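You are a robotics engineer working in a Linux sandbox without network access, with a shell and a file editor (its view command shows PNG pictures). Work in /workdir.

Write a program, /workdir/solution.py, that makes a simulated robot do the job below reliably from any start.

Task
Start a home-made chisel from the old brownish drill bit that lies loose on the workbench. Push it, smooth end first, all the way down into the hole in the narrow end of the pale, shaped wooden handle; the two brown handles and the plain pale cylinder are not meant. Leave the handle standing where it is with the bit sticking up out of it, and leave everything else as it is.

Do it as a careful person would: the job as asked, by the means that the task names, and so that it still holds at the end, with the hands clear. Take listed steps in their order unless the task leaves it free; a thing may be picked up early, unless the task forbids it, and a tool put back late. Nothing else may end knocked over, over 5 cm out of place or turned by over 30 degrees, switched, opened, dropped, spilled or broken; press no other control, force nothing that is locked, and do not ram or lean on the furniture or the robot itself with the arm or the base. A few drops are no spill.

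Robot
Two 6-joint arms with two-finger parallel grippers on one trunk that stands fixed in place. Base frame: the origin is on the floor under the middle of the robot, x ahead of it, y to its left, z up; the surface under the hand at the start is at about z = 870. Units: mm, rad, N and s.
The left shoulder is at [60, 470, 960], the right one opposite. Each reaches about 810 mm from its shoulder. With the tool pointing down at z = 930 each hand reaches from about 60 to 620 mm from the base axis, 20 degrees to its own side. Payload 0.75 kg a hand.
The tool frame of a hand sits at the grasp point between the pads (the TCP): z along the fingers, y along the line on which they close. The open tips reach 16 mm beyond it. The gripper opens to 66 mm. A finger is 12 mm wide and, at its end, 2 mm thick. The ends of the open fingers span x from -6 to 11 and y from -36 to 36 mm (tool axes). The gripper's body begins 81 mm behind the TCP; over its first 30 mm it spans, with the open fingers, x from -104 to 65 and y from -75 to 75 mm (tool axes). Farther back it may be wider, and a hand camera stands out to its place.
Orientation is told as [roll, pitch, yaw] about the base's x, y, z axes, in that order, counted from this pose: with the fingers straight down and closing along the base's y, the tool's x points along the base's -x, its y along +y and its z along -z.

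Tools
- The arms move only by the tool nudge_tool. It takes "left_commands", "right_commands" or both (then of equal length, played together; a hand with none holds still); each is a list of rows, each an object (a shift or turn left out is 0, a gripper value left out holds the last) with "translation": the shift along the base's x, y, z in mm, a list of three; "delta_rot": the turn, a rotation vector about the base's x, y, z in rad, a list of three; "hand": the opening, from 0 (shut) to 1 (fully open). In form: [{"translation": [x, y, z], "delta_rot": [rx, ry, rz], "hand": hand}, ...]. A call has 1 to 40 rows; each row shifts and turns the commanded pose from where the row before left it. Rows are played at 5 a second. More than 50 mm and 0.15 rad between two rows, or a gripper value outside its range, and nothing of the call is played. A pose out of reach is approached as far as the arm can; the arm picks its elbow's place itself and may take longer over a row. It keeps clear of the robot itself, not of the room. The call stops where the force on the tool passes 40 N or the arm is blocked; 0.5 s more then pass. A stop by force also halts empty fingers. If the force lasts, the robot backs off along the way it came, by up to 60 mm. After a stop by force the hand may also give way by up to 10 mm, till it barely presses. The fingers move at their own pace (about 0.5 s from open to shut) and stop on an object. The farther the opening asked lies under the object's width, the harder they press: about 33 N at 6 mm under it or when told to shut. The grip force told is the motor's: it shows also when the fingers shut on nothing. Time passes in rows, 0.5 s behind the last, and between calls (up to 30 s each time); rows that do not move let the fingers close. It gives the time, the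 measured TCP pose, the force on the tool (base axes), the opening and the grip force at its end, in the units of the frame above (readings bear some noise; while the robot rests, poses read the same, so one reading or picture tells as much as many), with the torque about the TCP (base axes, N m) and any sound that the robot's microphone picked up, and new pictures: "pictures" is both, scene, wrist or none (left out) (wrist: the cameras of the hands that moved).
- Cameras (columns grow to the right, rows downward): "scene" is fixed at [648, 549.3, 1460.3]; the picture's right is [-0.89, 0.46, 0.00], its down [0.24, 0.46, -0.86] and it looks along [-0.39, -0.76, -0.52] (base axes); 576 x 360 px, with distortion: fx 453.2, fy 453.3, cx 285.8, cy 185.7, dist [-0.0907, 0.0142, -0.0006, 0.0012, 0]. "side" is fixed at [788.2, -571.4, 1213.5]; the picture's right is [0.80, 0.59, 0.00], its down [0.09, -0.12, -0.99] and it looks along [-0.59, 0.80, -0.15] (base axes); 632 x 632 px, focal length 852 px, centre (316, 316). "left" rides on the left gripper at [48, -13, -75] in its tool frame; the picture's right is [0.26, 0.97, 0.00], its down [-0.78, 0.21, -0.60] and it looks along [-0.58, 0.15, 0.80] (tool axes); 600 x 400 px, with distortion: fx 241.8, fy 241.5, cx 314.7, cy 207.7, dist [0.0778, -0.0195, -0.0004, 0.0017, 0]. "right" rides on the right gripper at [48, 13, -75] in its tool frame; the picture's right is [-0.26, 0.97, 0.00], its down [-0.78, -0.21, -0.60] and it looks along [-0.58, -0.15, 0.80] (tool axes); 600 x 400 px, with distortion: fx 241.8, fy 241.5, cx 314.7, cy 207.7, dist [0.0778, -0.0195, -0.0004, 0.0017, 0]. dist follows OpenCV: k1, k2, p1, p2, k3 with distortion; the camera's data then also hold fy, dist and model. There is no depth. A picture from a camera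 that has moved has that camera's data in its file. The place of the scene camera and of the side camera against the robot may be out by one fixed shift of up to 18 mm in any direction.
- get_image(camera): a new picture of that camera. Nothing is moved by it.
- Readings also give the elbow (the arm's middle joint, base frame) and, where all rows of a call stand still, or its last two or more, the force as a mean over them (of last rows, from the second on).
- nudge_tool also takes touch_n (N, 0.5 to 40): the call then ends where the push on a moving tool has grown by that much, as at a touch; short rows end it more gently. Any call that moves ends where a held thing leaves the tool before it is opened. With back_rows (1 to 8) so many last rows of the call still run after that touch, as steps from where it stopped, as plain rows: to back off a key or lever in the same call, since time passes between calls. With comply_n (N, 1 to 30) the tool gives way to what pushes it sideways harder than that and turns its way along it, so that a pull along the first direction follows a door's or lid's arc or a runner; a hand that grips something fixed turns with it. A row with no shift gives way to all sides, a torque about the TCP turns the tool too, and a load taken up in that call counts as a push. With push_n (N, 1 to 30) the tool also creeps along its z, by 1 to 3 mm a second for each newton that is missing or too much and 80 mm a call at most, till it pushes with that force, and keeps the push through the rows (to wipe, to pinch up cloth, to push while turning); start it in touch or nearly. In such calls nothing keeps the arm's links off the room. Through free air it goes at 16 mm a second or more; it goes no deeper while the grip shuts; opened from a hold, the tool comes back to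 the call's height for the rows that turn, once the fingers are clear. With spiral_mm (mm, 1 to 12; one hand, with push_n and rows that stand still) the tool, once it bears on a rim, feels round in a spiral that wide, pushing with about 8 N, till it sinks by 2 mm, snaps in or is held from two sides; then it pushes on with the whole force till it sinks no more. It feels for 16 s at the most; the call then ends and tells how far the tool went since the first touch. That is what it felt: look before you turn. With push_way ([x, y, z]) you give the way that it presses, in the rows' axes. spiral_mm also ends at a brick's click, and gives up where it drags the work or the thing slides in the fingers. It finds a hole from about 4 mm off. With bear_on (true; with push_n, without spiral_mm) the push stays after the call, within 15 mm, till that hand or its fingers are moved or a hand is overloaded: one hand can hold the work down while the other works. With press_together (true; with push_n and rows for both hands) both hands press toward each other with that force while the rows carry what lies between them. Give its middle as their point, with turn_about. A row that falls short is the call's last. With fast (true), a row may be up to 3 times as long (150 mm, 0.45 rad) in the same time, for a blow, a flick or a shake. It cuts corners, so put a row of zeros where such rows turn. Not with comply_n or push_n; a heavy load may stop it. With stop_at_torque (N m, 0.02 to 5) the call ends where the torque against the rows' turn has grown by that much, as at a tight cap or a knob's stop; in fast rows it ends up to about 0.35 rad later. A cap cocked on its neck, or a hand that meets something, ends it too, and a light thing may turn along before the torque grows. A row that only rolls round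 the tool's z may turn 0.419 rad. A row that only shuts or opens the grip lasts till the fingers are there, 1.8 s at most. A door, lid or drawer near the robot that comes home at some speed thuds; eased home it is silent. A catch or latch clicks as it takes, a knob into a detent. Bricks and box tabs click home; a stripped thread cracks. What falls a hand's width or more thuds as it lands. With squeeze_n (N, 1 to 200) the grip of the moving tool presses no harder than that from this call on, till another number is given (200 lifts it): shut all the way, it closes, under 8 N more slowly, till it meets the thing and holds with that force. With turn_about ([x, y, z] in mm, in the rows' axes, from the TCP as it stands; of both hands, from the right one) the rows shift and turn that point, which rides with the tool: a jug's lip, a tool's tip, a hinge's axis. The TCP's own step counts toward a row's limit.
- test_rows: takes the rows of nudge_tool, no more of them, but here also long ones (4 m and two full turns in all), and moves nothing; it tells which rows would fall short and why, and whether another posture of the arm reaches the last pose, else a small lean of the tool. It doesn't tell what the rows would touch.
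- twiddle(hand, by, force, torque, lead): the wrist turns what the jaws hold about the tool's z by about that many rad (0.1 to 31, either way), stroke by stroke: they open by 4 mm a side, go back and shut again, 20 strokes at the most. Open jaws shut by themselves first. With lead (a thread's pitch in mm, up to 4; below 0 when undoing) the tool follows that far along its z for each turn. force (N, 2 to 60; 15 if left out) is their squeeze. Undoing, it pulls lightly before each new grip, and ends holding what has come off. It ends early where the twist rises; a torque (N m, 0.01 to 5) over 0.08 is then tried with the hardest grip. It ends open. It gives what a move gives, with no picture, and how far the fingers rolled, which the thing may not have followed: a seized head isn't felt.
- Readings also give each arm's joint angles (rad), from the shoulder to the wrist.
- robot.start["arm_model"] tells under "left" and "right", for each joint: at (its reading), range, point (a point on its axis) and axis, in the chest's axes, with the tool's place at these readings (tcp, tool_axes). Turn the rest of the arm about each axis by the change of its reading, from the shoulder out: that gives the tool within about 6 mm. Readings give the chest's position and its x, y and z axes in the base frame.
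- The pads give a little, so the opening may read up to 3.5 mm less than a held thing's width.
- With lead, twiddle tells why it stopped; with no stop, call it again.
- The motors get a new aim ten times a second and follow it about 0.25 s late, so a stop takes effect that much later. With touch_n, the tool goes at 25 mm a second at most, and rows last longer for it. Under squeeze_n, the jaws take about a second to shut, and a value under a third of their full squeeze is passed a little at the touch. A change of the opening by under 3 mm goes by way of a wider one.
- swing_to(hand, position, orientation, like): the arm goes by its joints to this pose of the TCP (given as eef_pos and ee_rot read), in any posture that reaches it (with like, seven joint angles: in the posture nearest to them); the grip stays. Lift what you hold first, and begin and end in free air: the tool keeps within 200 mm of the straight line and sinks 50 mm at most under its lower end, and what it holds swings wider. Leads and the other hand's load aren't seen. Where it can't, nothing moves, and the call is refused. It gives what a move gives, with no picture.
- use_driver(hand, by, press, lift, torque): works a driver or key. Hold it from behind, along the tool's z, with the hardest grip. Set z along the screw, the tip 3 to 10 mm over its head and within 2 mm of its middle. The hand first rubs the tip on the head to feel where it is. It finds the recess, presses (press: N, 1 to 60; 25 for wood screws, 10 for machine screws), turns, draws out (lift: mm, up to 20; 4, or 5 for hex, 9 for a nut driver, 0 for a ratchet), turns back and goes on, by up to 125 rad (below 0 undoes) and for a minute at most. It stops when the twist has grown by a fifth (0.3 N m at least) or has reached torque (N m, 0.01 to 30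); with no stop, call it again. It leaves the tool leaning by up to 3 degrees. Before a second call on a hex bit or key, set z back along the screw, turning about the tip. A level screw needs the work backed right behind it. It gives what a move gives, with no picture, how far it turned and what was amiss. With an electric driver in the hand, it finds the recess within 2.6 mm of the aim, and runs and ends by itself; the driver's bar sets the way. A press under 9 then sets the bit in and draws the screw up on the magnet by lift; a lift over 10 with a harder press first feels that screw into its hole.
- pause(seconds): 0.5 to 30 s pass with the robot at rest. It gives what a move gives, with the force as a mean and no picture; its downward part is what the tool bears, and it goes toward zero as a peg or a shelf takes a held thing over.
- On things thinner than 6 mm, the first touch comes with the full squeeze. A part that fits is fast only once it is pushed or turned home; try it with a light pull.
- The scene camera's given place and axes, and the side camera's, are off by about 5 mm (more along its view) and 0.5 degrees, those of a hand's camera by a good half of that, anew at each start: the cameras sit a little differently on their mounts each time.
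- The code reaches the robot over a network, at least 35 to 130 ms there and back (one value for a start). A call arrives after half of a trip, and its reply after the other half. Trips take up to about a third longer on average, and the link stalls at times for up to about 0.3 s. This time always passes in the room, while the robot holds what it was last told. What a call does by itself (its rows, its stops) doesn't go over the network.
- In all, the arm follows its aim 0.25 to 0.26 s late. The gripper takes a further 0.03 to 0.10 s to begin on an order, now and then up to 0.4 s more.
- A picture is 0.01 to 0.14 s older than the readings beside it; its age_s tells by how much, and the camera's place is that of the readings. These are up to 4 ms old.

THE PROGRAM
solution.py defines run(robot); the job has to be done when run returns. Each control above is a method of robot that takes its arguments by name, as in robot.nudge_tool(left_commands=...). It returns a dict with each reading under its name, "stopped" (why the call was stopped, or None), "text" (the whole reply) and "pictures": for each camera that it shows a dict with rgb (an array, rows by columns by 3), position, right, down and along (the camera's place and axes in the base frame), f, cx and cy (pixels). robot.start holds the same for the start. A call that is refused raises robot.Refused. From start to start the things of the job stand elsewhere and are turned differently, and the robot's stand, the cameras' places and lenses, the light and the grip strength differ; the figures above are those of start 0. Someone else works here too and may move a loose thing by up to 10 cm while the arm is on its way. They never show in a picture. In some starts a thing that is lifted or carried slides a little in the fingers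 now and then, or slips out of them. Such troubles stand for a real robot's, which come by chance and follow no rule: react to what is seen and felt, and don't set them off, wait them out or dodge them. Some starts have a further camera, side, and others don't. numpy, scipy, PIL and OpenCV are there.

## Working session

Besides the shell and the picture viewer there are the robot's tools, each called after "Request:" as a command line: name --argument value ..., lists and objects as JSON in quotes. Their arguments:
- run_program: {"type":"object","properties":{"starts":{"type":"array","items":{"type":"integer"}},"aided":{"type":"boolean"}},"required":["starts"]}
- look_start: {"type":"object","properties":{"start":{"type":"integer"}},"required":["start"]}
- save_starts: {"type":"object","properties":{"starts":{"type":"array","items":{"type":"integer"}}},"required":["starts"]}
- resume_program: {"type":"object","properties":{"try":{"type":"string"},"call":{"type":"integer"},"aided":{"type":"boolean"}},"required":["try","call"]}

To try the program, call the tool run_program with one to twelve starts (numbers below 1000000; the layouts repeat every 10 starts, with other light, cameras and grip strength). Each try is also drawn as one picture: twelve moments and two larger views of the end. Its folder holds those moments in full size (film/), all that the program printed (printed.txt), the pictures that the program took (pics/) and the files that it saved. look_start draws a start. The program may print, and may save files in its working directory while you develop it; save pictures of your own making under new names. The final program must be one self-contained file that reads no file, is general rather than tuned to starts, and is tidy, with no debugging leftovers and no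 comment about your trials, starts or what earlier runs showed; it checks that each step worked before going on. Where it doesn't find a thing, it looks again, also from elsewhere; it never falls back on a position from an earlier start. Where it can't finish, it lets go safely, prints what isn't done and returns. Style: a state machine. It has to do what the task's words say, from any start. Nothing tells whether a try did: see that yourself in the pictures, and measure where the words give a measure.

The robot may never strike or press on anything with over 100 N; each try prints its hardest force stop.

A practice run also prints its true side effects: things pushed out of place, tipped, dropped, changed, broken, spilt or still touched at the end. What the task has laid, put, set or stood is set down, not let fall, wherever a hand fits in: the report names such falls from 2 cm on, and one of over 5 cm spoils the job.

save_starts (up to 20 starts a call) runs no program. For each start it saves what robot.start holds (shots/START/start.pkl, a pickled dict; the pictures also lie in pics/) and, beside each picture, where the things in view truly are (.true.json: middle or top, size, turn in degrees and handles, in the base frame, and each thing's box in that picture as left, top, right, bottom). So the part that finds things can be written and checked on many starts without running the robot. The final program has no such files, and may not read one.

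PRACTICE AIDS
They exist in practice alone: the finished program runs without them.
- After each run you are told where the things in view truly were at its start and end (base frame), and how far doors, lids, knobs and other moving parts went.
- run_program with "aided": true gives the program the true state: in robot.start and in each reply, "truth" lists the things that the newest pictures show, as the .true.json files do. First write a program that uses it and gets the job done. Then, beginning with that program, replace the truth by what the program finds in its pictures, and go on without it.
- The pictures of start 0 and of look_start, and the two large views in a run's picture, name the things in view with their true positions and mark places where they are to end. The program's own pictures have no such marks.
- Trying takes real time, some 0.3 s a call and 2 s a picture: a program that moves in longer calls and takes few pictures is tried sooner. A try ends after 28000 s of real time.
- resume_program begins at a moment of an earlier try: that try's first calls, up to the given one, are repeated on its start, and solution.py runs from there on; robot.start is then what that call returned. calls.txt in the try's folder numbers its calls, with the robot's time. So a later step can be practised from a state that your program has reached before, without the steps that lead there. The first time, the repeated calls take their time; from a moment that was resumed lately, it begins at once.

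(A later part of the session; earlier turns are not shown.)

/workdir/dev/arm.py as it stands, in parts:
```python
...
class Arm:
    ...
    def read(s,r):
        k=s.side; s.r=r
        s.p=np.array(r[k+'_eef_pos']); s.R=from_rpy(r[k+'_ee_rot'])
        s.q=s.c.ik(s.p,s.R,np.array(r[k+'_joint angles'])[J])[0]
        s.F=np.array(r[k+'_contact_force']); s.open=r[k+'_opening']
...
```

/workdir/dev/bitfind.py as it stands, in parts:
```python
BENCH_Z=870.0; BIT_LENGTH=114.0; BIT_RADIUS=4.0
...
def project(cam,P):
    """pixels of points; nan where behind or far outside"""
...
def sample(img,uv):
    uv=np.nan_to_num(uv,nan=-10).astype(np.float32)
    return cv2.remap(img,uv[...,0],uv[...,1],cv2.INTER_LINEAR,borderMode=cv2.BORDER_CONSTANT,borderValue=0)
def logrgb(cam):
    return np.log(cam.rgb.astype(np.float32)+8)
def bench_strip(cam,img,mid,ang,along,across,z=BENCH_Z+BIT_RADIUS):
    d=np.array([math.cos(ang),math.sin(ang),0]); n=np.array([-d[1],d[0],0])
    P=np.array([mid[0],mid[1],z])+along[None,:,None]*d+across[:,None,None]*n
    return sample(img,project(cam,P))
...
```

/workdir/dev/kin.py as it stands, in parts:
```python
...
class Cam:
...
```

View /workdir/view/a.png

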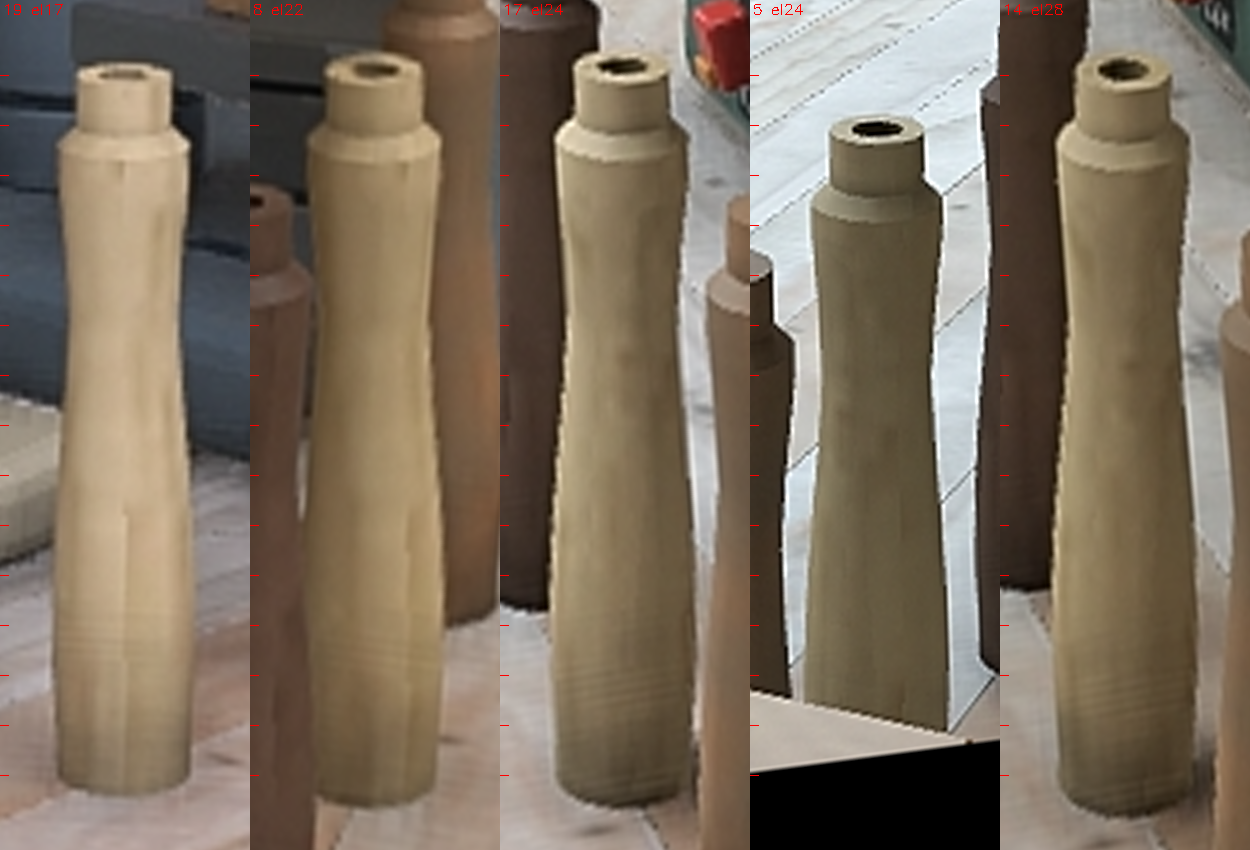

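```bash
cd /workdir/dev; cat > handlefind.py <<'E'
HANDLE_HEIGHT=140.0; NECK_RADIUS=9.5; HOLE_RADIUS=5.0; SHOULDER_Z=125.5
PROFILE=np.array([[0,13.0],[15,13.9],[35,14.3],[55,13.6],[75,12.0],[90,11.5],[105,12.2],[118,13.1],[125.5,13.3]])
UP=np.array([0,0,1.0])
def bench_colour(cam,L):
    g=np.arange(-120,121,12.)
    C=bench_strip(cam,L,(400,0),0,g,2*g,BENCH_Z).reshape(-1,3)
    C=C[C.min(1)>2.1]
    if len(C)<30: C=L.reshape(-1,3)[::37]
    return np.median(C[C.mean(1)>=np.percentile(C.mean(1),80)-0.15],0)
def opponent(L):
    """brightness, redness, yellowness of log colours"""
    return np.stack([L.mean(-1),L[...,0]-L[...,1],L[...,1]-L[...,2]],-1)
def standing_candidates(cam,mid,half,count=8):
    L=logrgb(cam); O=opponent(cv2.GaussianBlur(L,(0,0),0.8)-bench_colour(cam,L)).astype(np.float32)
    seen=np.ones(O.shape[:2],np.float32)
    wood=np.clip((O[...,2]+0.5*np.clip(O[...,1],0,0.2)-0.08)/0.10,0,1)*np.clip((O[...,1]+0.06)/0.04,0,1)
    img=np.dstack([O*np.float32([1,5,5]),wood.astype(np.float32)])
    s=np.arange(-half,half+1,3.0)
    foot=np.stack(np.broadcast_arrays(mid[0]+s[None,:],mid[1]+s[:,None],BENCH_Z),-1)
    v=foot-cam.c; v[...,2]=0; v/=np.linalg.norm(v,axis=-1,keepdims=True)+1e-6
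    n=np.cross(v,UP)
    def at(z,side=0,fwd=0): return sample(img,project(cam,foot+z*UP+side*n+fwd*v))
    def differ(a,b): return np.clip(np.linalg.norm((a-b)[...,:3],axis=-1),0,0.7)
    zs=np.arange(8,125,14)
    inner=np.array([(at(z,-4)+at(z,4))/2 for z in zs]); own=np.median(inner,0)
    sides=np.mean([(differ(own,at(z,-22))+differ(own,at(z,22)))/2 for z in zs],0)
    stray=np.mean([np.clip(np.linalg.norm((i-own)[...,:3]*[0.5,1,1],axis=-1),0,0.7) for i in inner],0)
    ends=(differ(own,at(0,0,-23))+differ(own,at(HANDLE_HEIGHT+6,0,19)))/2-(differ(own,at(3,0,-5))+differ(own,at(HANDLE_HEIGHT-10,0,-6)))/4
    score=((sides-stray+0.4*ends)*inner[...,3].mean(0)).astype(np.float32)
    score=cv2.GaussianBlur(score,(0,0),1.0)
    out=[]
    for _ in range(count):
        i,j=np.unravel_index(score.argmax(),score.shape)
        if score[i,j]<0.3: break
        out.append((foot[i,j,:2].copy(),float(score[i,j]),own[i,j,:3]/[1,5,5]))
        score[np.hypot((foot-foot[i,j])@v[i,j]/2,(foot-foot[i,j])@n[i,j])<24]=0
    return out
E
cat > th.py <<'E'
from kin import *
exec(open('bitfind.py').read());exec(open('handlefind.py').read())
import time,glob,collections
st=collections.defaultdict(list); miss=[]
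for s in range(20):
    d=pickle.load(open(f'../shots/{s}/start.pkl','rb'))
    th={t['name']:t for f in glob.glob(f'../shots/{s}/pics/*.true.json') for t in json.load(open(f))['things']}
    a=np.array(th['ash chisel handle']['centre'][:2])
    T={'ash':a,'cherry':a+[5,-80],'walnut':a+[5,80],'blank':a+[115,0]}
    for k,p in d['pictures'].items():
        cam=Cam(p); t0=time.time(); got=set()
        for xy,sc,col in standing_candidates(cam,(530,0),240):
            n=min(T,key=lambda n:np.linalg.norm(T[n]-xy)); e=xy-T[n]
            if np.linalg.norm(e)>40 or n in got: n='other'; e=xy-a
            got.add(n)
            st[n,k].append([s,*e,sc,*col])
print(time.time()-t0)
for key in sorted(st):
    A=np.array(st[key]); print(key,len(A),'mean',A[:,1:].mean(0),'sd',A[:,1:].std(0),'sc',A[:,3].min().round(2),A[:,3].max().round(2))
for k in ('scene','left','right'):
    A=np.array(st['other',k]); print(k); print(A[np.argsort(-A[:,3])[:6]])
E
python3 th.py
```

```text
0.20805954933166504
('ash', 'left') 7 mean [17.43 -5.86  0.72 -0.25  0.08  0.2 ] sd [14.68 10.87  0.1   0.09  0.01  0.02] sc 0.51 0.85
('ash', 'right') 13 mean [-0.92  0.77  0.71 -0.38  0.1   0.22] sd [19.53 15.43  0.11  0.19  0.03  0.02] sc 0.37 0.83
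('ash', 'scene') 20 mean [ 0.9  -4.1   0.77 -0.54  0.12  0.24] sd [ 8.31 15.85  0.11  0.26  0.04  0.03] sc 0.55 0.86
('ash', 'side') 19 mean [ 0.26  5.37  0.7  -0.77  0.15  0.24] sd [ 8.84 19.87  0.11  0.31  0.04  0.06] sc 0.41 0.85
('blank', 'left') 14 mean [ 6.14 -4.64  0.76 -0.25  0.08  0.22] sd [16.61 17.8   0.16  0.05  0.    0.01] sc 0.44 0.88
('blank', 'right') 12 mean [ 3.08 -5.67  0.67 -0.32  0.09  0.22] sd [15.52 14.27  0.09  0.06  0.01  0.01] sc 0.55 0.84
('blank', 'scene') 18 mean [ 0.33 -2.11  0.86 -0.42  0.1   0.24] sd [ 7.79 12.84  0.03  0.14  0.02  0.02] sc 0.81 0.91
('blank', 'side') 2 mean [-3.5   1.    0.63 -0.38  0.09  0.23] sd [7.5  2.   0.26 0.05 0.01 0.02] sc 0.37 0.89
('cherry', 'right') 15 mean [ 4.33  1.8   0.77 -0.59  0.18  0.22] sd [16.63 15.56  0.01  0.14  0.03  0.01] sc 0.76 0.79
('cherry', 'scene') 18 mean [-0.5   0.06  0.78 -0.84  0.19  0.25] sd [ 7.92 13.43  0.05  0.19  0.03  0.02] sc 0.66 0.85
('cherry', 'side') 14 mean [ 4.64 13.64  0.62 -0.77  0.18  0.24] sd [11.04 16.93  0.17  0.21  0.05  0.02] sc 0.3 0.8
('other', 'left') 75 mean [79.92 14.4   0.51 -0.56  0.14  0.18] sd [85.64 59.26  0.13  0.31  0.06  0.04] sc 0.3 0.87
('other', 'right') 85 mean [ 75.08 -26.94   0.56  -0.48   0.12   0.2 ] sd [66.37 58.12  0.13  0.23  0.05  0.02] sc 0.32 0.84
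('other', 'scene') 82 mean [ 45.2  -17.74   0.48  -0.56   0.13   0.18] sd [53.29 86.55  0.09  0.25  0.04  0.05] sc 0.31 0.77
('other', 'side') 103 mean [11.47 32.03  0.53 -0.85  0.17  0.21] sd [ 55.21 118.77   0.14   0.32   0.05   0.05] sc 0.3 0.85
('walnut', 'left') 16 mean [12.94 -8.56  0.81 -0.88  0.21  0.14] sd [16.18 13.07  0.14  0.04  0.01  0.01] sc 0.43 0.89
('walnut', 'right') 7 mean [12.14 -4.71  0.72 -1.11  0.19  0.14] sd [16.95 10.74  0.16  0.13  0.02  0.02] sc 0.48 0.88
('walnut', 'scene') 20 mean [ 1.9  -4.6   0.82 -1.04  0.2   0.16] sd [ 8.73 10.83  0.09  0.2   0.02  0.04] sc 0.53 0.87
('walnut', 'side') 19 mean [-1.16 -4.74  0.73 -1.05  0.2   0.19] sd [11.02 19.51  0.13  0.25  0.04  0.05] sc 0.38 0.85
scene
[[  0.   104.   -46.     0.77  -0.46   0.06   0.18]
 [  3.    35.   -46.     0.69  -0.62   0.14   0.12]
 [  6.   141.    53.     0.66  -0.54   0.11   0.22]
 [  2.   169.   -46.     0.65  -0.25   0.07   0.23]
 [ 18.    32.   -67.     0.64  -0.56   0.14   0.12]
 [  8.    29.   -55.     0.62  -0.53   0.14   0.12]]
left
[[ 14.    44.    66.     0.87  -0.82   0.21   0.14]
 [ 17.    45.    83.     0.84  -0.83   0.2    0.14]
 [ 11.   155.    11.     0.84  -0.23   0.09   0.23]
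 [ 17.   156.     2.     0.83  -0.22   0.08   0.21]
 [  4.   158.   -15.     0.77  -0.18   0.08   0.21]
 [ 10.   200.   -13.     0.75  -0.21   0.09   0.22]]
right
[[   3.     47.     53.      0.84   -0.97    0.21    0.15]
 [  13.     38.     56.      0.82   -0.98    0.22    0.16]
 [  13.     41.   -112.      0.78   -0.6     0.19    0.23]
 [  14.     20.   -123.      0.77   -0.65    0.19    0.22]
 [   4.     11.   -120.      0.77   -0.58    0.18    0.21]
 [   3.     47.   -115.      0.77   -0.6     0.19    0.22]]
```

```bash
cd /workdir; ls; ls dev runs; wc -l dev/*.py; cat dev/kin.py
```

```text
dev
pics
runs
shots
solution.py
start0
summ.py
view
dev:
a3.py
a3b.py
a5.py
a6.py
am0.py
arm.py
bitfind.py
e1.py
e2.py
e3.py
e4.py
e5.py
handlefind.py
kin.py
rec.py
t1.py
tb.py
th.py

runs:
002_start0
003_start0
004_start0
005_start0
006_start0
007_start0
   12 dev/a3.py
   16 dev/a3b.py
    9 dev/a5.py
   24 dev/a6.py
    1 dev/am0.py
   92 dev/arm.py
   83 dev/bitfind.py
   24 dev/e1.py
   22 dev/e2.py
   17 dev/e3.py
   42 dev/e4.py
   19 dev/e5.py
   37 dev/handlefind.py
   61 dev/kin.py
   54 dev/rec.py
   16 dev/t1.py
   15 dev/tb.py
   21 dev/th.py
  565 total
import numpy as np, cv2, math, pickle, json
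from scipy.spatial.transform import Rotation
from scipy.optimize import least_squares
np.set_printoptions(precision=2, suppress=True, linewidth=200)
DOWN = np.diag([-1.0, 1.0, -1.0])
def unit(v):
    v=np.asarray(v,float); return v/np.linalg.norm(v)
def rot(v): return cv2.Rodrigues(np.asarray(v,float))[0]
def rotvec(R): return Rotation.from_matrix(R).as_rotvec()
def from_rpy(r): return Rotation.from_euler('xyz',r).as_matrix()@DOWN
def to_rpy(R): return Rotation.from_matrix(R@DOWN).as_euler('xyz')
J=[0,1,3,4,5,6]
class Chain:
    def __init__(s,start,side):
        m=start['arm_model'][side]
        C=np.array(start['chest axes']).T; c=np.array(start['chest position'])
        s.at=np.array(m['at'])[J]; s.range=np.array(m['range'])[J]
        s.pt=np.array(m['point'])[J]@C.T+c
        s.ax=np.array([unit(a) for a in np.array(m['axis'])[J]@C.T])
        s.p0=C@np.array(m['tcp'])+c
        s.R0=Rotation.from_matrix(C@np.array(m['tool_axes']).T).as_matrix()
    def fk(s,q,full=False):
        R=np.eye(3); t=np.zeros(3); pts=[];axs=[]
        for i in range(6):
            pts.append(R@s.pt[i]+t); axs.append(R@s.ax[i])
            Ri=rot(s.ax[i]*(q[i]-s.at[i]))
            t=t+R@(s.pt[i]-Ri@s.pt[i]); R=R@Ri
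        p=R@s.p0+t
        if full: return p,R@s.R0,np.array(pts),np.array(axs)
        return p,R@s.R0
    def jac(s,q):
        p,R,pts,axs=s.fk(q,True)
        return p,R,np.vstack([np.cross(axs,p-pts).T,axs.T])
    def ik(s,p,R,q,n=60):
        q=np.array(q,float)
        for _ in range(n):
            pc,Rc,Jm=s.jac(q)
            e=np.r_[p-pc,200*rotvec(R@Rc.T)]
            if np.linalg.norm(e)<0.01: break
            Jm[3:]*=200
            dq=np.linalg.solve(Jm.T@Jm+4*np.eye(6),Jm.T@e)
            q=np.clip(q+dq*min(1,0.4/np.abs(dq).max()),s.range[:,0],s.range[:,1])
        return q,np.linalg.norm(e)
def tool_R(az,pitch_down,flip=True):
    """tool z at azimuth az, pitch_down below horizontal; flip: tool +x up"""
    z=np.array([math.cos(az)*math.cos(pitch_down),math.sin(az)*math.cos(pitch_down),-math.sin(pitch_down)])
    x=np.array([math.cos(az)*math.sin(pitch_down),math.sin(az)*math.sin(pitch_down),math.cos(pitch_down)])
    if not flip: x=-x
    return np.column_stack([x,np.cross(z,x),z])
class Cam:
    def __init__(s,p):
        s.rgb=p.get('rgb'); s.c=np.array(p['position'],float)
        s.R=Rotation.from_matrix(np.column_stack([p['right'],p['down'],p['along']])).as_matrix()
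        s.K=np.array([[p['f'],0,p['cx']],[0,p.get('fy',p['f']),p['cy']],[0,0,1.]]); s.D=np.array(p.get('dist',np.zeros(5)),float)
    def proj(s,P):
        X=(np.asarray(P,float).reshape(-1,3)-s.c)@s.R
        return cv2.projectPoints(X,np.zeros(3),np.zeros(3),s.K,s.D)[0].reshape(-1,2)
    def rays(s,uv):
        n=cv2.undistortPoints(np.asarray(uv,float).reshape(-1,1,2),s.K,s.D).reshape(-1,2)
        d=np.c_[n,np.ones(len(n))]@s.R.T
        return d/np.linalg.norm(d,axis=1)[:,None]
```

```bash
cd /workdir; cat dev/arm.py dev/rec.py dev/e4.py
```

```text
def pose_gap(p0,R0,p1,R1):
    return np.linalg.norm(p1-p0),np.linalg.norm(rotvec(R1@R0.T))
def place(c,p,q):
    """first three joints such that the TCP is at p, wrist as in q"""
    q=np.array(q,float)
    for _ in range(30):
        pc,_,Jm=c.jac(q); e=p-pc
        if np.linalg.norm(e)<0.05: break
        A=Jm[:3,:3]; dq=np.linalg.solve(A.T@A+25*np.eye(3),A.T@e)
        q[:3]+=dq*min(1,0.3/np.abs(dq).max()); q[2]=max(q[2],0.55)
    return q
class Arm:
    LO=np.array([-1.,5,-3,-3,-4,-3])/1000
    HI=np.array([3.,42,14,3,5,3])/1000
    def __init__(s,robot,side):
        s.robot=robot; s.side=side; s.c=Chain(robot.start,side); s.read(robot.start); s.aim=s.q.copy()
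        s.lo,s.hi=s.LO.copy(),s.HI.copy()
    def read(s,r):
        k=s.side; s.r=r
        s.p=np.array(r[k+'_eef_pos']); s.R=from_rpy(r[k+'_ee_rot'])
        s.q=s.c.ik(s.p,s.R,np.array(r[k+'_joint angles'])[J])[0]
        s.F=np.array(r[k+'_contact_force']); s.open=r[k+'_opening']
    def play(s,aims,hand=None,**k):
        rows=[]; p0,R0=s.c.fk(s.aim); a0=s.aim
        for a in aims:
            n=1+int(max(np.array(pose_gap(p0,R0,*s.c.fk(a)))/[45,0.135]))
            for i in range(1,n+1):
                p,R=s.c.fk(a0+(a-a0)*i/n)
                row={'translation':(p-p0).tolist(),'delta_rot':rotvec(R@R0.T).tolist()}
                if hand is not None: row['hand']=hand
                rows.append(row); p0,R0=p,R
            a0=a
        for i in range(0,len(rows),40):
            r=s.robot.nudge_tool(**{s.side+'_commands':rows[i:i+40]},**k); s.read(r)
            if r['stopped'] or any('out of reach' in x for x in r):
                print('STOP',r['stopped'],[r[x] for x in r if 'reach' in x]); s.aim=s.q.copy(); return False
        s.aim=np.array(a0); return True
    def travel(s,q,hand=None):
        p1,_=s.c.fk(q)
        n=1+int(max(np.linalg.norm(p1-s.p)/25,np.abs(q-s.q).max()/0.1))
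        mid=(s.lo+s.hi)/2
        path=[place(s.c,s.p+(p1-s.p)*i/n,s.q+(q-s.q)*i/n) for i in range(1,n+1)]
        ok=s.play([a-mid for a in path]+[q-mid],hand)
        if VERBOSE: print(f'  {s.side} travel t={s.r["time"]} to',p1.round(1),'err',(s.p-p1).round(1),(1000*(s.q-q)).round(),'F',s.F)
        return ok
    def move(s,p,R,step=15,hand=None,relax=True):
        """straight line, friction fed forward"""
        d,a=pose_gap(s.p,s.R,p,R); n=1+int(max(d/step,a/(step*0.006)))
        w=rotvec(R@s.R.T); path=[s.q]
        for i in range(1,n+1):
            q,e=s.c.ik(s.p+(p-s.p)*i/n,rot(w*i/n)@s.R,path[-1])
            if e>1: print('IK short',e)
            path.append(q)
        mid=(s.lo+s.hi)/2; half=(s.hi-s.lo)/2
        aims=[]; way=np.zeros(6)
        for q0,q1 in zip(path,path[1:]):
            way=np.clip((q1-q0)*n/0.0015,-1,1)
            aims.append(q1-mid+way*half)
        first=path[0]-mid+0.8*half*np.clip((path[1]-path[0])*n/0.0015,-1,1)
        edge=aims[-1]; before=s.q
        aims=[first]+aims+[edge]*2+([path[-1]-mid] if relax else [])
        if not s.play(aims,hand): return False
        lag=s.q-edge; moved=s.q-before
        for j in range(6):
            if abs(way[j])<1: continue
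            slipped=moved[j]*way[j]>0.002
            side,other=(s.lo,s.hi) if way[j]>0 else (s.hi,s.lo)
            change=lag[j]-side[j]
            if not slipped and change*way[j]>0: continue
            side[j]+=0.7*change
            least=0.3*(s.HI[j]-s.LO[j])
            if s.hi[j]-s.lo[j]<least: other[j]=side[j]+way[j]*least
        s.err=s.p-p; s.aerr=rotvec(s.R@R.T)
        if VERBOSE: print(f'  {s.side} t={s.r["time"]} err',s.err.round(1),(1000*s.aerr).round(0),'want',(1000*(path[-1]-before)).round(),'qerr',(1000*(s.q-path[-1])).round(),'lo',(1000*s.lo).round(),'hi',(1000*s.hi).round())
        return True
    def settle(s,p,R,tol=1.0,tries=4,**k):
        for _ in range(tries):
            if not s.move(p,R,**k): return False
            if np.linalg.norm(s.err)<tol and np.linalg.norm(s.aerr)<0.012*tol: break
        return True
    def grip(s,hand,rows=3,**k): return s.play([s.aim]*rows,hand,**k)
    def look(s):
        r=s.robot.get_image(camera=s.side); return Cam(r['pictures'][s.side])
VERBOSE=True
def sync(a,q=None):
    q=a.q-(a.lo+a.hi)/2 if q is None else q
    p,R=a.c.fk(q)
    import warnings
    with warnings.catch_warnings():
        warnings.simplefilter('ignore'); e=to_rpy(R).tolist()
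    r=a.robot.swing_to(hand=a.side,position=p.tolist(),orientation=e,like=np.insert(q,2,0).tolist())
    a.read(r); a.aim=np.array(q)
class Rec:
    """development: logs every call"""
    def __init__(s,robot):
        s._r=robot; s.start=robot.start; s.Refused=robot.Refused; s.log=[('start',{},robot.start,None)]; s.tag=None
    def __getattr__(s,n):
        f=getattr(s._r,n)
        def g(**k):
            r=f(**k); s.log.append((n,k,dict(r),s.tag)); return r
        return g
    def save(s): pickle.dump(s.log,open('log.pkl','wb'))
class Arm0:
    def __init__(s,robot,side):
        s.robot=robot; s.side=side; s.c=Chain(robot.start,side); s.read(robot.start)
        s.cp,s.cR=s.p.copy(),s.R.copy(); s.cq=s.c.ik(s.cp,s.cR,s.q)[0]
    def read(s,r):
        k=s.side; s.r=r
        s.p=np.array(r[k+'_eef_pos']); s.R=from_rpy(r[k+'_ee_rot']); s.q=np.array(r[k+'_joint angles'])[J]
        s.F=np.array(r[k+'_contact_force']); s.open=r[k+'_opening']
    def rows(s,qs,hand=None):
        out=[]
        for q in qs:
            p,R=s.c.fk(q)
            row={'translation':(p-s.cp).tolist(),'delta_rot':rotvec(R@s.cR.T).tolist()}
            if hand is not None: row['hand']=hand
            out.append(row); s.cp,s.cR,s.cq=p,R,np.array(q)
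        return out
    def goq(s,q,n=None,hand=None,still=0,**k):
        if n is None:
            n=1
            while True:
                P=[s.c.fk(s.cq+(q-s.cq)*i/n) for i in range(n+1)]
                if all(np.linalg.norm(a[0]-b[0])<25 and np.linalg.norm(rotvec(a[1]@b[1].T))<0.12 for a,b in zip(P,P[1:])) and np.abs(q-s.cq).max()/n<0.14: break
                n+=1
        q0=s.cq.copy()
        qs=[q0+(q-q0)*i/n for i in range(1,n+1)]+[q]*still
        while qs:
            part,qs=qs[:40],qs[40:]
            s.robot.tag=(s.side,np.array(part[-1]))
            r=s.robot.nudge_tool(**{s.side+'_commands':s.rows(part,hand)},**k); s.read(r)
            if r['stopped']: print('STOPPED',r['stopped'])
        return r
    def go(s,p,R,seed=None,**k):
        q,e=s.c.ik(np.array(p,float),R,s.cq if seed is None else seed)
        if e>0.5: print('IK err',e)
        r=s.goq(q,**k); s.show('go'); return r
    def show(s,t=''):
        print(t,s.side,s.r['time'],'p',s.p,'perr',s.p-s.cp,'qerr mrad',1000*(s.q-s.cq),'F',s.F,'open',s.open)
    def swing(s,p,R,seed):
        q,e=s.c.ik(np.array(p,float),R,seed)
        if e>0.5: print('IK err',e)
        p,R=s.c.fk(q)
        s.robot.tag=(s.side,q.copy())
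        r=s.robot.swing_to(hand=s.side,position=p.tolist(),orientation=to_rpy(R).tolist(),like=np.insert(q,2,0).tolist())
        s.read(r); s.cp,s.cR,s.cq=p,R,q; s.show('swing'); return r
def run(robot):
    robot=Rec(robot)
    try: body(robot)
    finally: robot.save()
def truth(r,n): return [t for t in r['truth'] if t['name']==n][0]
def grasp_R(ang,theta=90):
    d=np.array([math.cos(ang),math.sin(ang),0]); t=math.radians(theta)
    z=d*math.cos(t)+np.array([0,0,-1])*math.sin(t); x=-d*math.sin(t)+np.array([0,0,-1])*math.cos(t)
    return np.column_stack([x,np.cross(z,x),z])
def body(robot):
    L=Arm(robot,'left'); Rr=Arm(robot,'right')
    Rr.travel(Rr.c.ik(np.array([330,-330,1150]),DOWN,Rr.q)[0])
    t=truth(robot.start,'old drill bit'); mid=np.array(t['centre'][:2]); ang=math.radians(t['yaw'])
    def gp(z): return np.r_[mid-20*np.array([math.cos(ang),math.sin(ang)]),z]
    L.travel(L.c.ik(gp(1000),grasp_R(ang),L.q)[0])
    for z in (915,None):
        cam=L.look()
        m=measure_bar(cam,*bar_candidates(cam,mid,120)[0][:2])
        mid,ang=m['mid'],m['ang']
        if z: L.settle(gp(z),grasp_R(ang),tol=2.5,hand=0.6)
    L.settle(gp(900),grasp_R(ang),tol=1.5,hand=0.38)
    L.move(gp(897),grasp_R(ang),relax=False)
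    aim0=L.aim.copy(); q0=L.q.copy(); z0=L.p[2]
    for z in np.arange(894,870,-3):
        q=L.c.ik(L.c.fk(q0)[0]+[0,0,z-z0],L.c.fk(q0)[1],q0)[0]
        L.play([aim0+q-q0]); print('down',z,L.p,L.F)
        if L.p[2]-z>3.5: break
    a=L.q-(L.lo+L.hi)/2; a[1]=L.q[1]-0.2*L.lo[1]-0.8*L.hi[1]
    L.play([a,a]); print('eased',L.p,L.F)
    L.grip(0,rows=5); print('closed',L.open,L.p,L.F,L.r['left_finger_force'])
    L.move(L.p+[0,0,60],L.R); print('lifted',L.open); L.look()
    L.move(np.array([340,110,1030.]),L.R,step=30)
    R=tool_R(np.radians(-25),0)
    q=L.c.ik(np.array([420,0,1130.]),R,np.radians([50,30,70,-110,25,-70]))[0]
    L.travel(q); print('swung',L.open); L.look()
    R2=tool_R(np.radians(55),0)
    q=Rr.c.ik(np.array([400,-200,1100.]),R2,np.radians([36,19,96,133,34,42]))[0]
    Rr.travel(q); Rr.look()
    L.settle(np.array([555,-50,1115.])-12*R[:,2],R,tol=0.3,tries=8); L.look()
    Rr.settle(np.array([555,-50,1060.])-75*R2[:,2],R2,tol=0.5,tries=3); Rr.look()
    r=robot.get_image(camera='side'); print(truth(r,'old drill bit'))
    print('STATE',L.aim.tolist(),L.lo.tolist(),L.hi.tolist(),Rr.aim.tolist())
```

```bash
cd /workdir; cat dev/bitfind.py dev/handlefind.py; cat dev/e5.py; cat dev/th.py
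```

```text
BENCH_Z=870.0; BIT_LENGTH=114.0; BIT_RADIUS=4.0
from dataclasses import dataclass
from scipy import ndimage
def project(cam,P):
    """pixels of points; nan where behind or far outside"""
    X=(np.asarray(P,float)-cam.c)@cam.R
    z=np.where(X[...,2]>1,X[...,2],np.nan)
    x,y=X[...,0]/z,X[...,1]/z
    r2=x*x+y*y; r2=np.where(r2<3.0,r2,np.nan)
    k1,k2,p1,p2,k3=cam.D
    g=1+r2*(k1+r2*(k2+r2*k3))
    u=x*g+2*p1*x*y+p2*(r2+2*x*x); v=y*g+p1*(r2+2*y*y)+2*p2*x*y
    return np.stack([cam.K[0,0]*u+cam.K[0,2],cam.K[1,1]*v+cam.K[1,2]],-1)
def sample(img,uv):
    uv=np.nan_to_num(uv,nan=-10).astype(np.float32)
    return cv2.remap(img,uv[...,0],uv[...,1],cv2.INTER_LINEAR,borderMode=cv2.BORDER_CONSTANT,borderValue=0)
def logrgb(cam):
    return np.log(cam.rgb.astype(np.float32)+8)
def bench_strip(cam,img,mid,ang,along,across,z=BENCH_Z+BIT_RADIUS):
    d=np.array([math.cos(ang),math.sin(ang),0]); n=np.array([-d[1],d[0],0])
    P=np.array([mid[0],mid[1],z])+along[None,:,None]*d+across[:,None,None]*n
    return sample(img,project(cam,P))
def bar_candidates(cam,mid,half,count=6):
    grey=logrgb(cam).mean(2)
    step=2.0
    s=np.arange(-half,half+1,step)
    top=bench_strip(cam,cv2.GaussianBlur(grey,(0,0),0.6),mid,0,s,s)
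    n=len(s); best=np.full((n,n),-1,np.float32); bang=np.zeros((n,n),np.float32)
    pad=int(n*0.21); top=cv2.copyMakeBorder(top,pad,pad,pad,pad,cv2.BORDER_CONSTANT,value=0); m=n+2*pad
    for deg in range(0,180,4):
        M=cv2.getRotationMatrix2D(((m-1)/2,(m-1)/2),deg,1)
        im=cv2.warpAffine(top,M,(m,m))
        c=cv2.blur(im,(5,3))
        k=np.minimum(np.roll(c,5,0),np.roll(c,-5,0))-c
        k=np.clip(np.where(c>2.2,k,0),0,0.35)
        sc=cv2.blur(k,(49,1)); e=cv2.blur(k,(11,1))
        sc=sc-0.3*(np.roll(e,42,1)+np.roll(e,-42,1))
        sc=cv2.warpAffine(sc,M,(m,m),flags=cv2.INTER_LINEAR|cv2.WARP_INVERSE_MAP)[pad:-pad,pad:-pad]
        up=sc>best; best[up]=sc[up]; bang[up]=deg
    out=[]
    for _ in range(count):
        i,j=np.unravel_index(best.argmax(),best.shape)
        if best[i,j]<0.1: break
        out.append((np.array([mid[0]+s[j],mid[1]+s[i]]),math.radians(bang[i,j]),float(best[i,j])))
        cv2.circle(best,(int(j),int(i)),20,-1,-1)
    return out
def measure_bar(cam,mid,ang):
    L=logrgb(cam); grey=L.mean(2)
    al=np.arange(-100,100.1,0.5); ac=np.arange(-14,14.1,0.5)
    mid=np.array(mid,float)
    for it in range(3):
        S=bench_strip(cam,grey,mid,ang,al,ac)
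        side=np.minimum(S[:8].mean(0),S[-8:].mean(0))
        dark=np.clip(side[None]-S,0,1.0)*(S>2.1)
        prof=dark[np.abs(ac)<=4].mean(0)
        sm=ndimage.grey_closing(ndimage.uniform_filter1d(prof,5),size=21)
        level=np.median(sm[np.abs(al)<35])
        if level<0.12: return None
        lab,_=ndimage.label(sm>0.4*level)
        core=lab[np.abs(al)<35]; core=core[core>0]
        on=np.flatnonzero(lab==np.bincount(core).argmax())
        a,b=al[on[0]],al[on[-1]]
        if b-a<50: return None
        w=np.clip(dark[:,on]-0.3*level,0,0.5*level)
        ws=w.sum(0)+1e-6; cen=(w*ac[:,None]).sum(0)/ws
        k,o=np.polyfit(al[on],cen,1,w=np.sqrt(ws))
        d=np.array([math.cos(ang),math.sin(ang)]); n=np.array([-d[1],d[0]])
        t=(a+b)/2; mid=mid+t*d+(o+k*t)*n; ang+=math.atan(k)
    length=b-a
    C=bench_strip(cam,L,mid,ang,al,ac); S=C.mean(2)
    body=np.abs(al)<length/2-4; core=np.abs(ac)<=2.5; rim=np.abs(ac)>=10
    bench=np.median(C[rim][:,body].reshape(-1,3),0)
    own=np.median(C[core][:,body].reshape(-1,3),0)-bench
    cross=bench.mean()-np.median(S[:,body],1)
    width=0.5*np.count_nonzero(cross>0.5*cross[core].mean())
    caps=[(S[core][:,(sg*al>length/2+5)&(sg*al<length/2+11)]) for sg in (-1,1)]
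    free=[c.size>0 and bench.mean()-c.mean()<0.4*level for c in caps]
    B=S[np.abs(ac)<=3]
    rip=np.abs(ndimage.gaussian_filter1d(B,2,axis=1)-ndimage.gaussian_filter1d(B,12,axis=1)).mean(0)
    r=[rip[(sg*al>0.14*length)&(sg*al<0.40*length)].mean() for sg in (-1,1)]
    if r[1]>r[0]: ang+=math.pi
    around=np.percentile(np.abs(S[rim][:,body]-bench.mean()),80)
    return dict(mid=mid,ang=(ang+math.pi)%(2*math.pi)-math.pi,length=length,width=width,dark=-own.mean(),brown=own[0]-own[2],free=all(free),sure=max(r)/min(r),rip=max(r),bench=bench.mean()-np.percentile(grey,85),around=around,bcol=bench[0]-bench[2])
HANDLE_HEIGHT=140.0; NECK_RADIUS=9.5; HOLE_RADIUS=5.0; SHOULDER_Z=125.5
PROFILE=np.array([[0,13.0],[15,13.9],[35,14.3],[55,13.6],[75,12.0],[90,11.5],[105,12.2],[118,13.1],[125.5,13.3]])
UP=np.array([0,0,1.0])
def bench_colour(cam,L):
    g=np.arange(-120,121,12.)
    C=bench_strip(cam,L,(400,0),0,g,2*g,BENCH_Z).reshape(-1,3)
    C=C[C.min(1)>2.1]
    if len(C)<30: C=L.reshape(-1,3)[::37]
    return np.median(C[C.mean(1)>=np.percentile(C.mean(1),80)-0.15],0)
def opponent(L):
    """brightness, redness, yellowness of log colours"""
    return np.stack([L.mean(-1),L[...,0]-L[...,1],L[...,1]-L[...,2]],-1)
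def standing_candidates(cam,mid,half,count=8):
    L=logrgb(cam); O=opponent(cv2.GaussianBlur(L,(0,0),0.8)-bench_colour(cam,L)).astype(np.float32)
    seen=np.ones(O.shape[:2],np.float32)
    wood=np.clip((O[...,2]+0.5*np.clip(O[...,1],0,0.2)-0.08)/0.10,0,1)*np.clip((O[...,1]+0.06)/0.04,0,1)
    img=np.dstack([O*np.float32([1,5,5]),wood.astype(np.float32)])
    s=np.arange(-half,half+1,3.0)
    foot=np.stack(np.broadcast_arrays(mid[0]+s[None,:],mid[1]+s[:,None],BENCH_Z),-1)
    v=foot-cam.c; v[...,2]=0; v/=np.linalg.norm(v,axis=-1,keepdims=True)+1e-6
    n=np.cross(v,UP)
    def at(z,side=0,fwd=0): return sample(img,project(cam,foot+z*UP+side*n+fwd*v))
    def differ(a,b): return np.clip(np.linalg.norm((a-b)[...,:3],axis=-1),0,0.7)
    zs=np.arange(8,125,14)
    inner=np.array([(at(z,-4)+at(z,4))/2 for z in zs]); own=np.median(inner,0)
    sides=np.mean([(differ(own,at(z,-22))+differ(own,at(z,22)))/2 for z in zs],0)
    stray=np.mean([np.clip(np.linalg.norm((i-own)[...,:3]*[0.5,1,1],axis=-1),0,0.7) for i in inner],0)
    ends=(differ(own,at(0,0,-23))+differ(own,at(HANDLE_HEIGHT+6,0,19)))/2-(differ(own,at(3,0,-5))+differ(own,at(HANDLE_HEIGHT-10,0,-6)))/4
    score=((sides-stray+0.4*ends)*inner[...,3].mean(0)).astype(np.float32)
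    score=cv2.GaussianBlur(score,(0,0),1.0)
    out=[]
    for _ in range(count):
        i,j=np.unravel_index(score.argmax(),score.shape)
        if score[i,j]<0.3: break
        out.append((foot[i,j,:2].copy(),float(score[i,j]),own[i,j,:3]/[1,5,5]))
        score[np.hypot((foot-foot[i,j])@v[i,j]/2,(foot-foot[i,j])@n[i,j])<24]=0
    return out
def run(robot):
    robot=Rec(robot)
    try: body(robot)
    finally: robot.save()
def body(robot):
    print(list(robot.start))
    if 'arm_model' not in robot.start: robot.start['arm_model']=AM
    L=Arm(robot,'left')
    sync(L); a0=L.aim.copy()
    def show(t):
        _,_,Jm=L.c.jac(L.q); Jm[:3]/=1000
        tau=Jm.T@np.r_[L.F,L.r['left_ft_torque']]
        print(t,'cmd',(1000*(L.aim-a0)).round().astype(int),'lag',(1000*(np.array(L.r['left_joint angles'])[J]-L.aim)).round().astype(int),'p',L.p,'tau',tau.round(1))
    show('sync')
    for i in range(5): L.play([L.aim]); show('same')
    p,R=L.c.fk(a0)
    for i in range(1,6): L.play([L.c.ik(p+[0,0,0.02*i],R,a0)[0]]); show('tiny')
    for i in list(range(1,12))+list(range(10,-12,-1)): L.play([L.c.ik(p+[0,0,2*i],R,a0)[0]]); show('z')
    for i in range(3): L.play([L.aim]*5); show('hold')
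from kin import *
exec(open('bitfind.py').read());exec(open('handlefind.py').read())
import time,glob,collections
st=collections.defaultdict(list); miss=[]
for s in range(20):
    d=pickle.load(open(f'../shots/{s}/start.pkl','rb'))
    th={t['name']:t for f in glob.glob(f'../shots/{s}/pics/*.true.json') for t in json.load(open(f))['things']}
    a=np.array(th['ash chisel handle']['centre'][:2])
    T={'ash':a,'cherry':a+[5,-80],'walnut':a+[5,80],'blank':a+[115,0]}
    for k,p in d['pictures'].items():
        cam=Cam(p); t0=time.time(); got=set()
        for xy,sc,col in standing_candidates(cam,(530,0),240):
            n=min(T,key=lambda n:np.linalg.norm(T[n]-xy)); e=xy-T[n]
            if np.linalg.norm(e)>40 or n in got: n='other'; e=xy-a
            got.add(n)
            st[n,k].append([s,*e,sc,*col])
print(time.time()-t0)
for key in sorted(st):
    A=np.array(st[key]); print(key,len(A),'mean',A[:,1:].mean(0),'sd',A[:,1:].std(0),'sc',A[:,3].min().round(2),A[:,3].max().round(2))
for k in ('scene','left','right'):
    A=np.array(st['other',k]); print(k); print(A[np.argsort(-A[:,3])[:6]])
```

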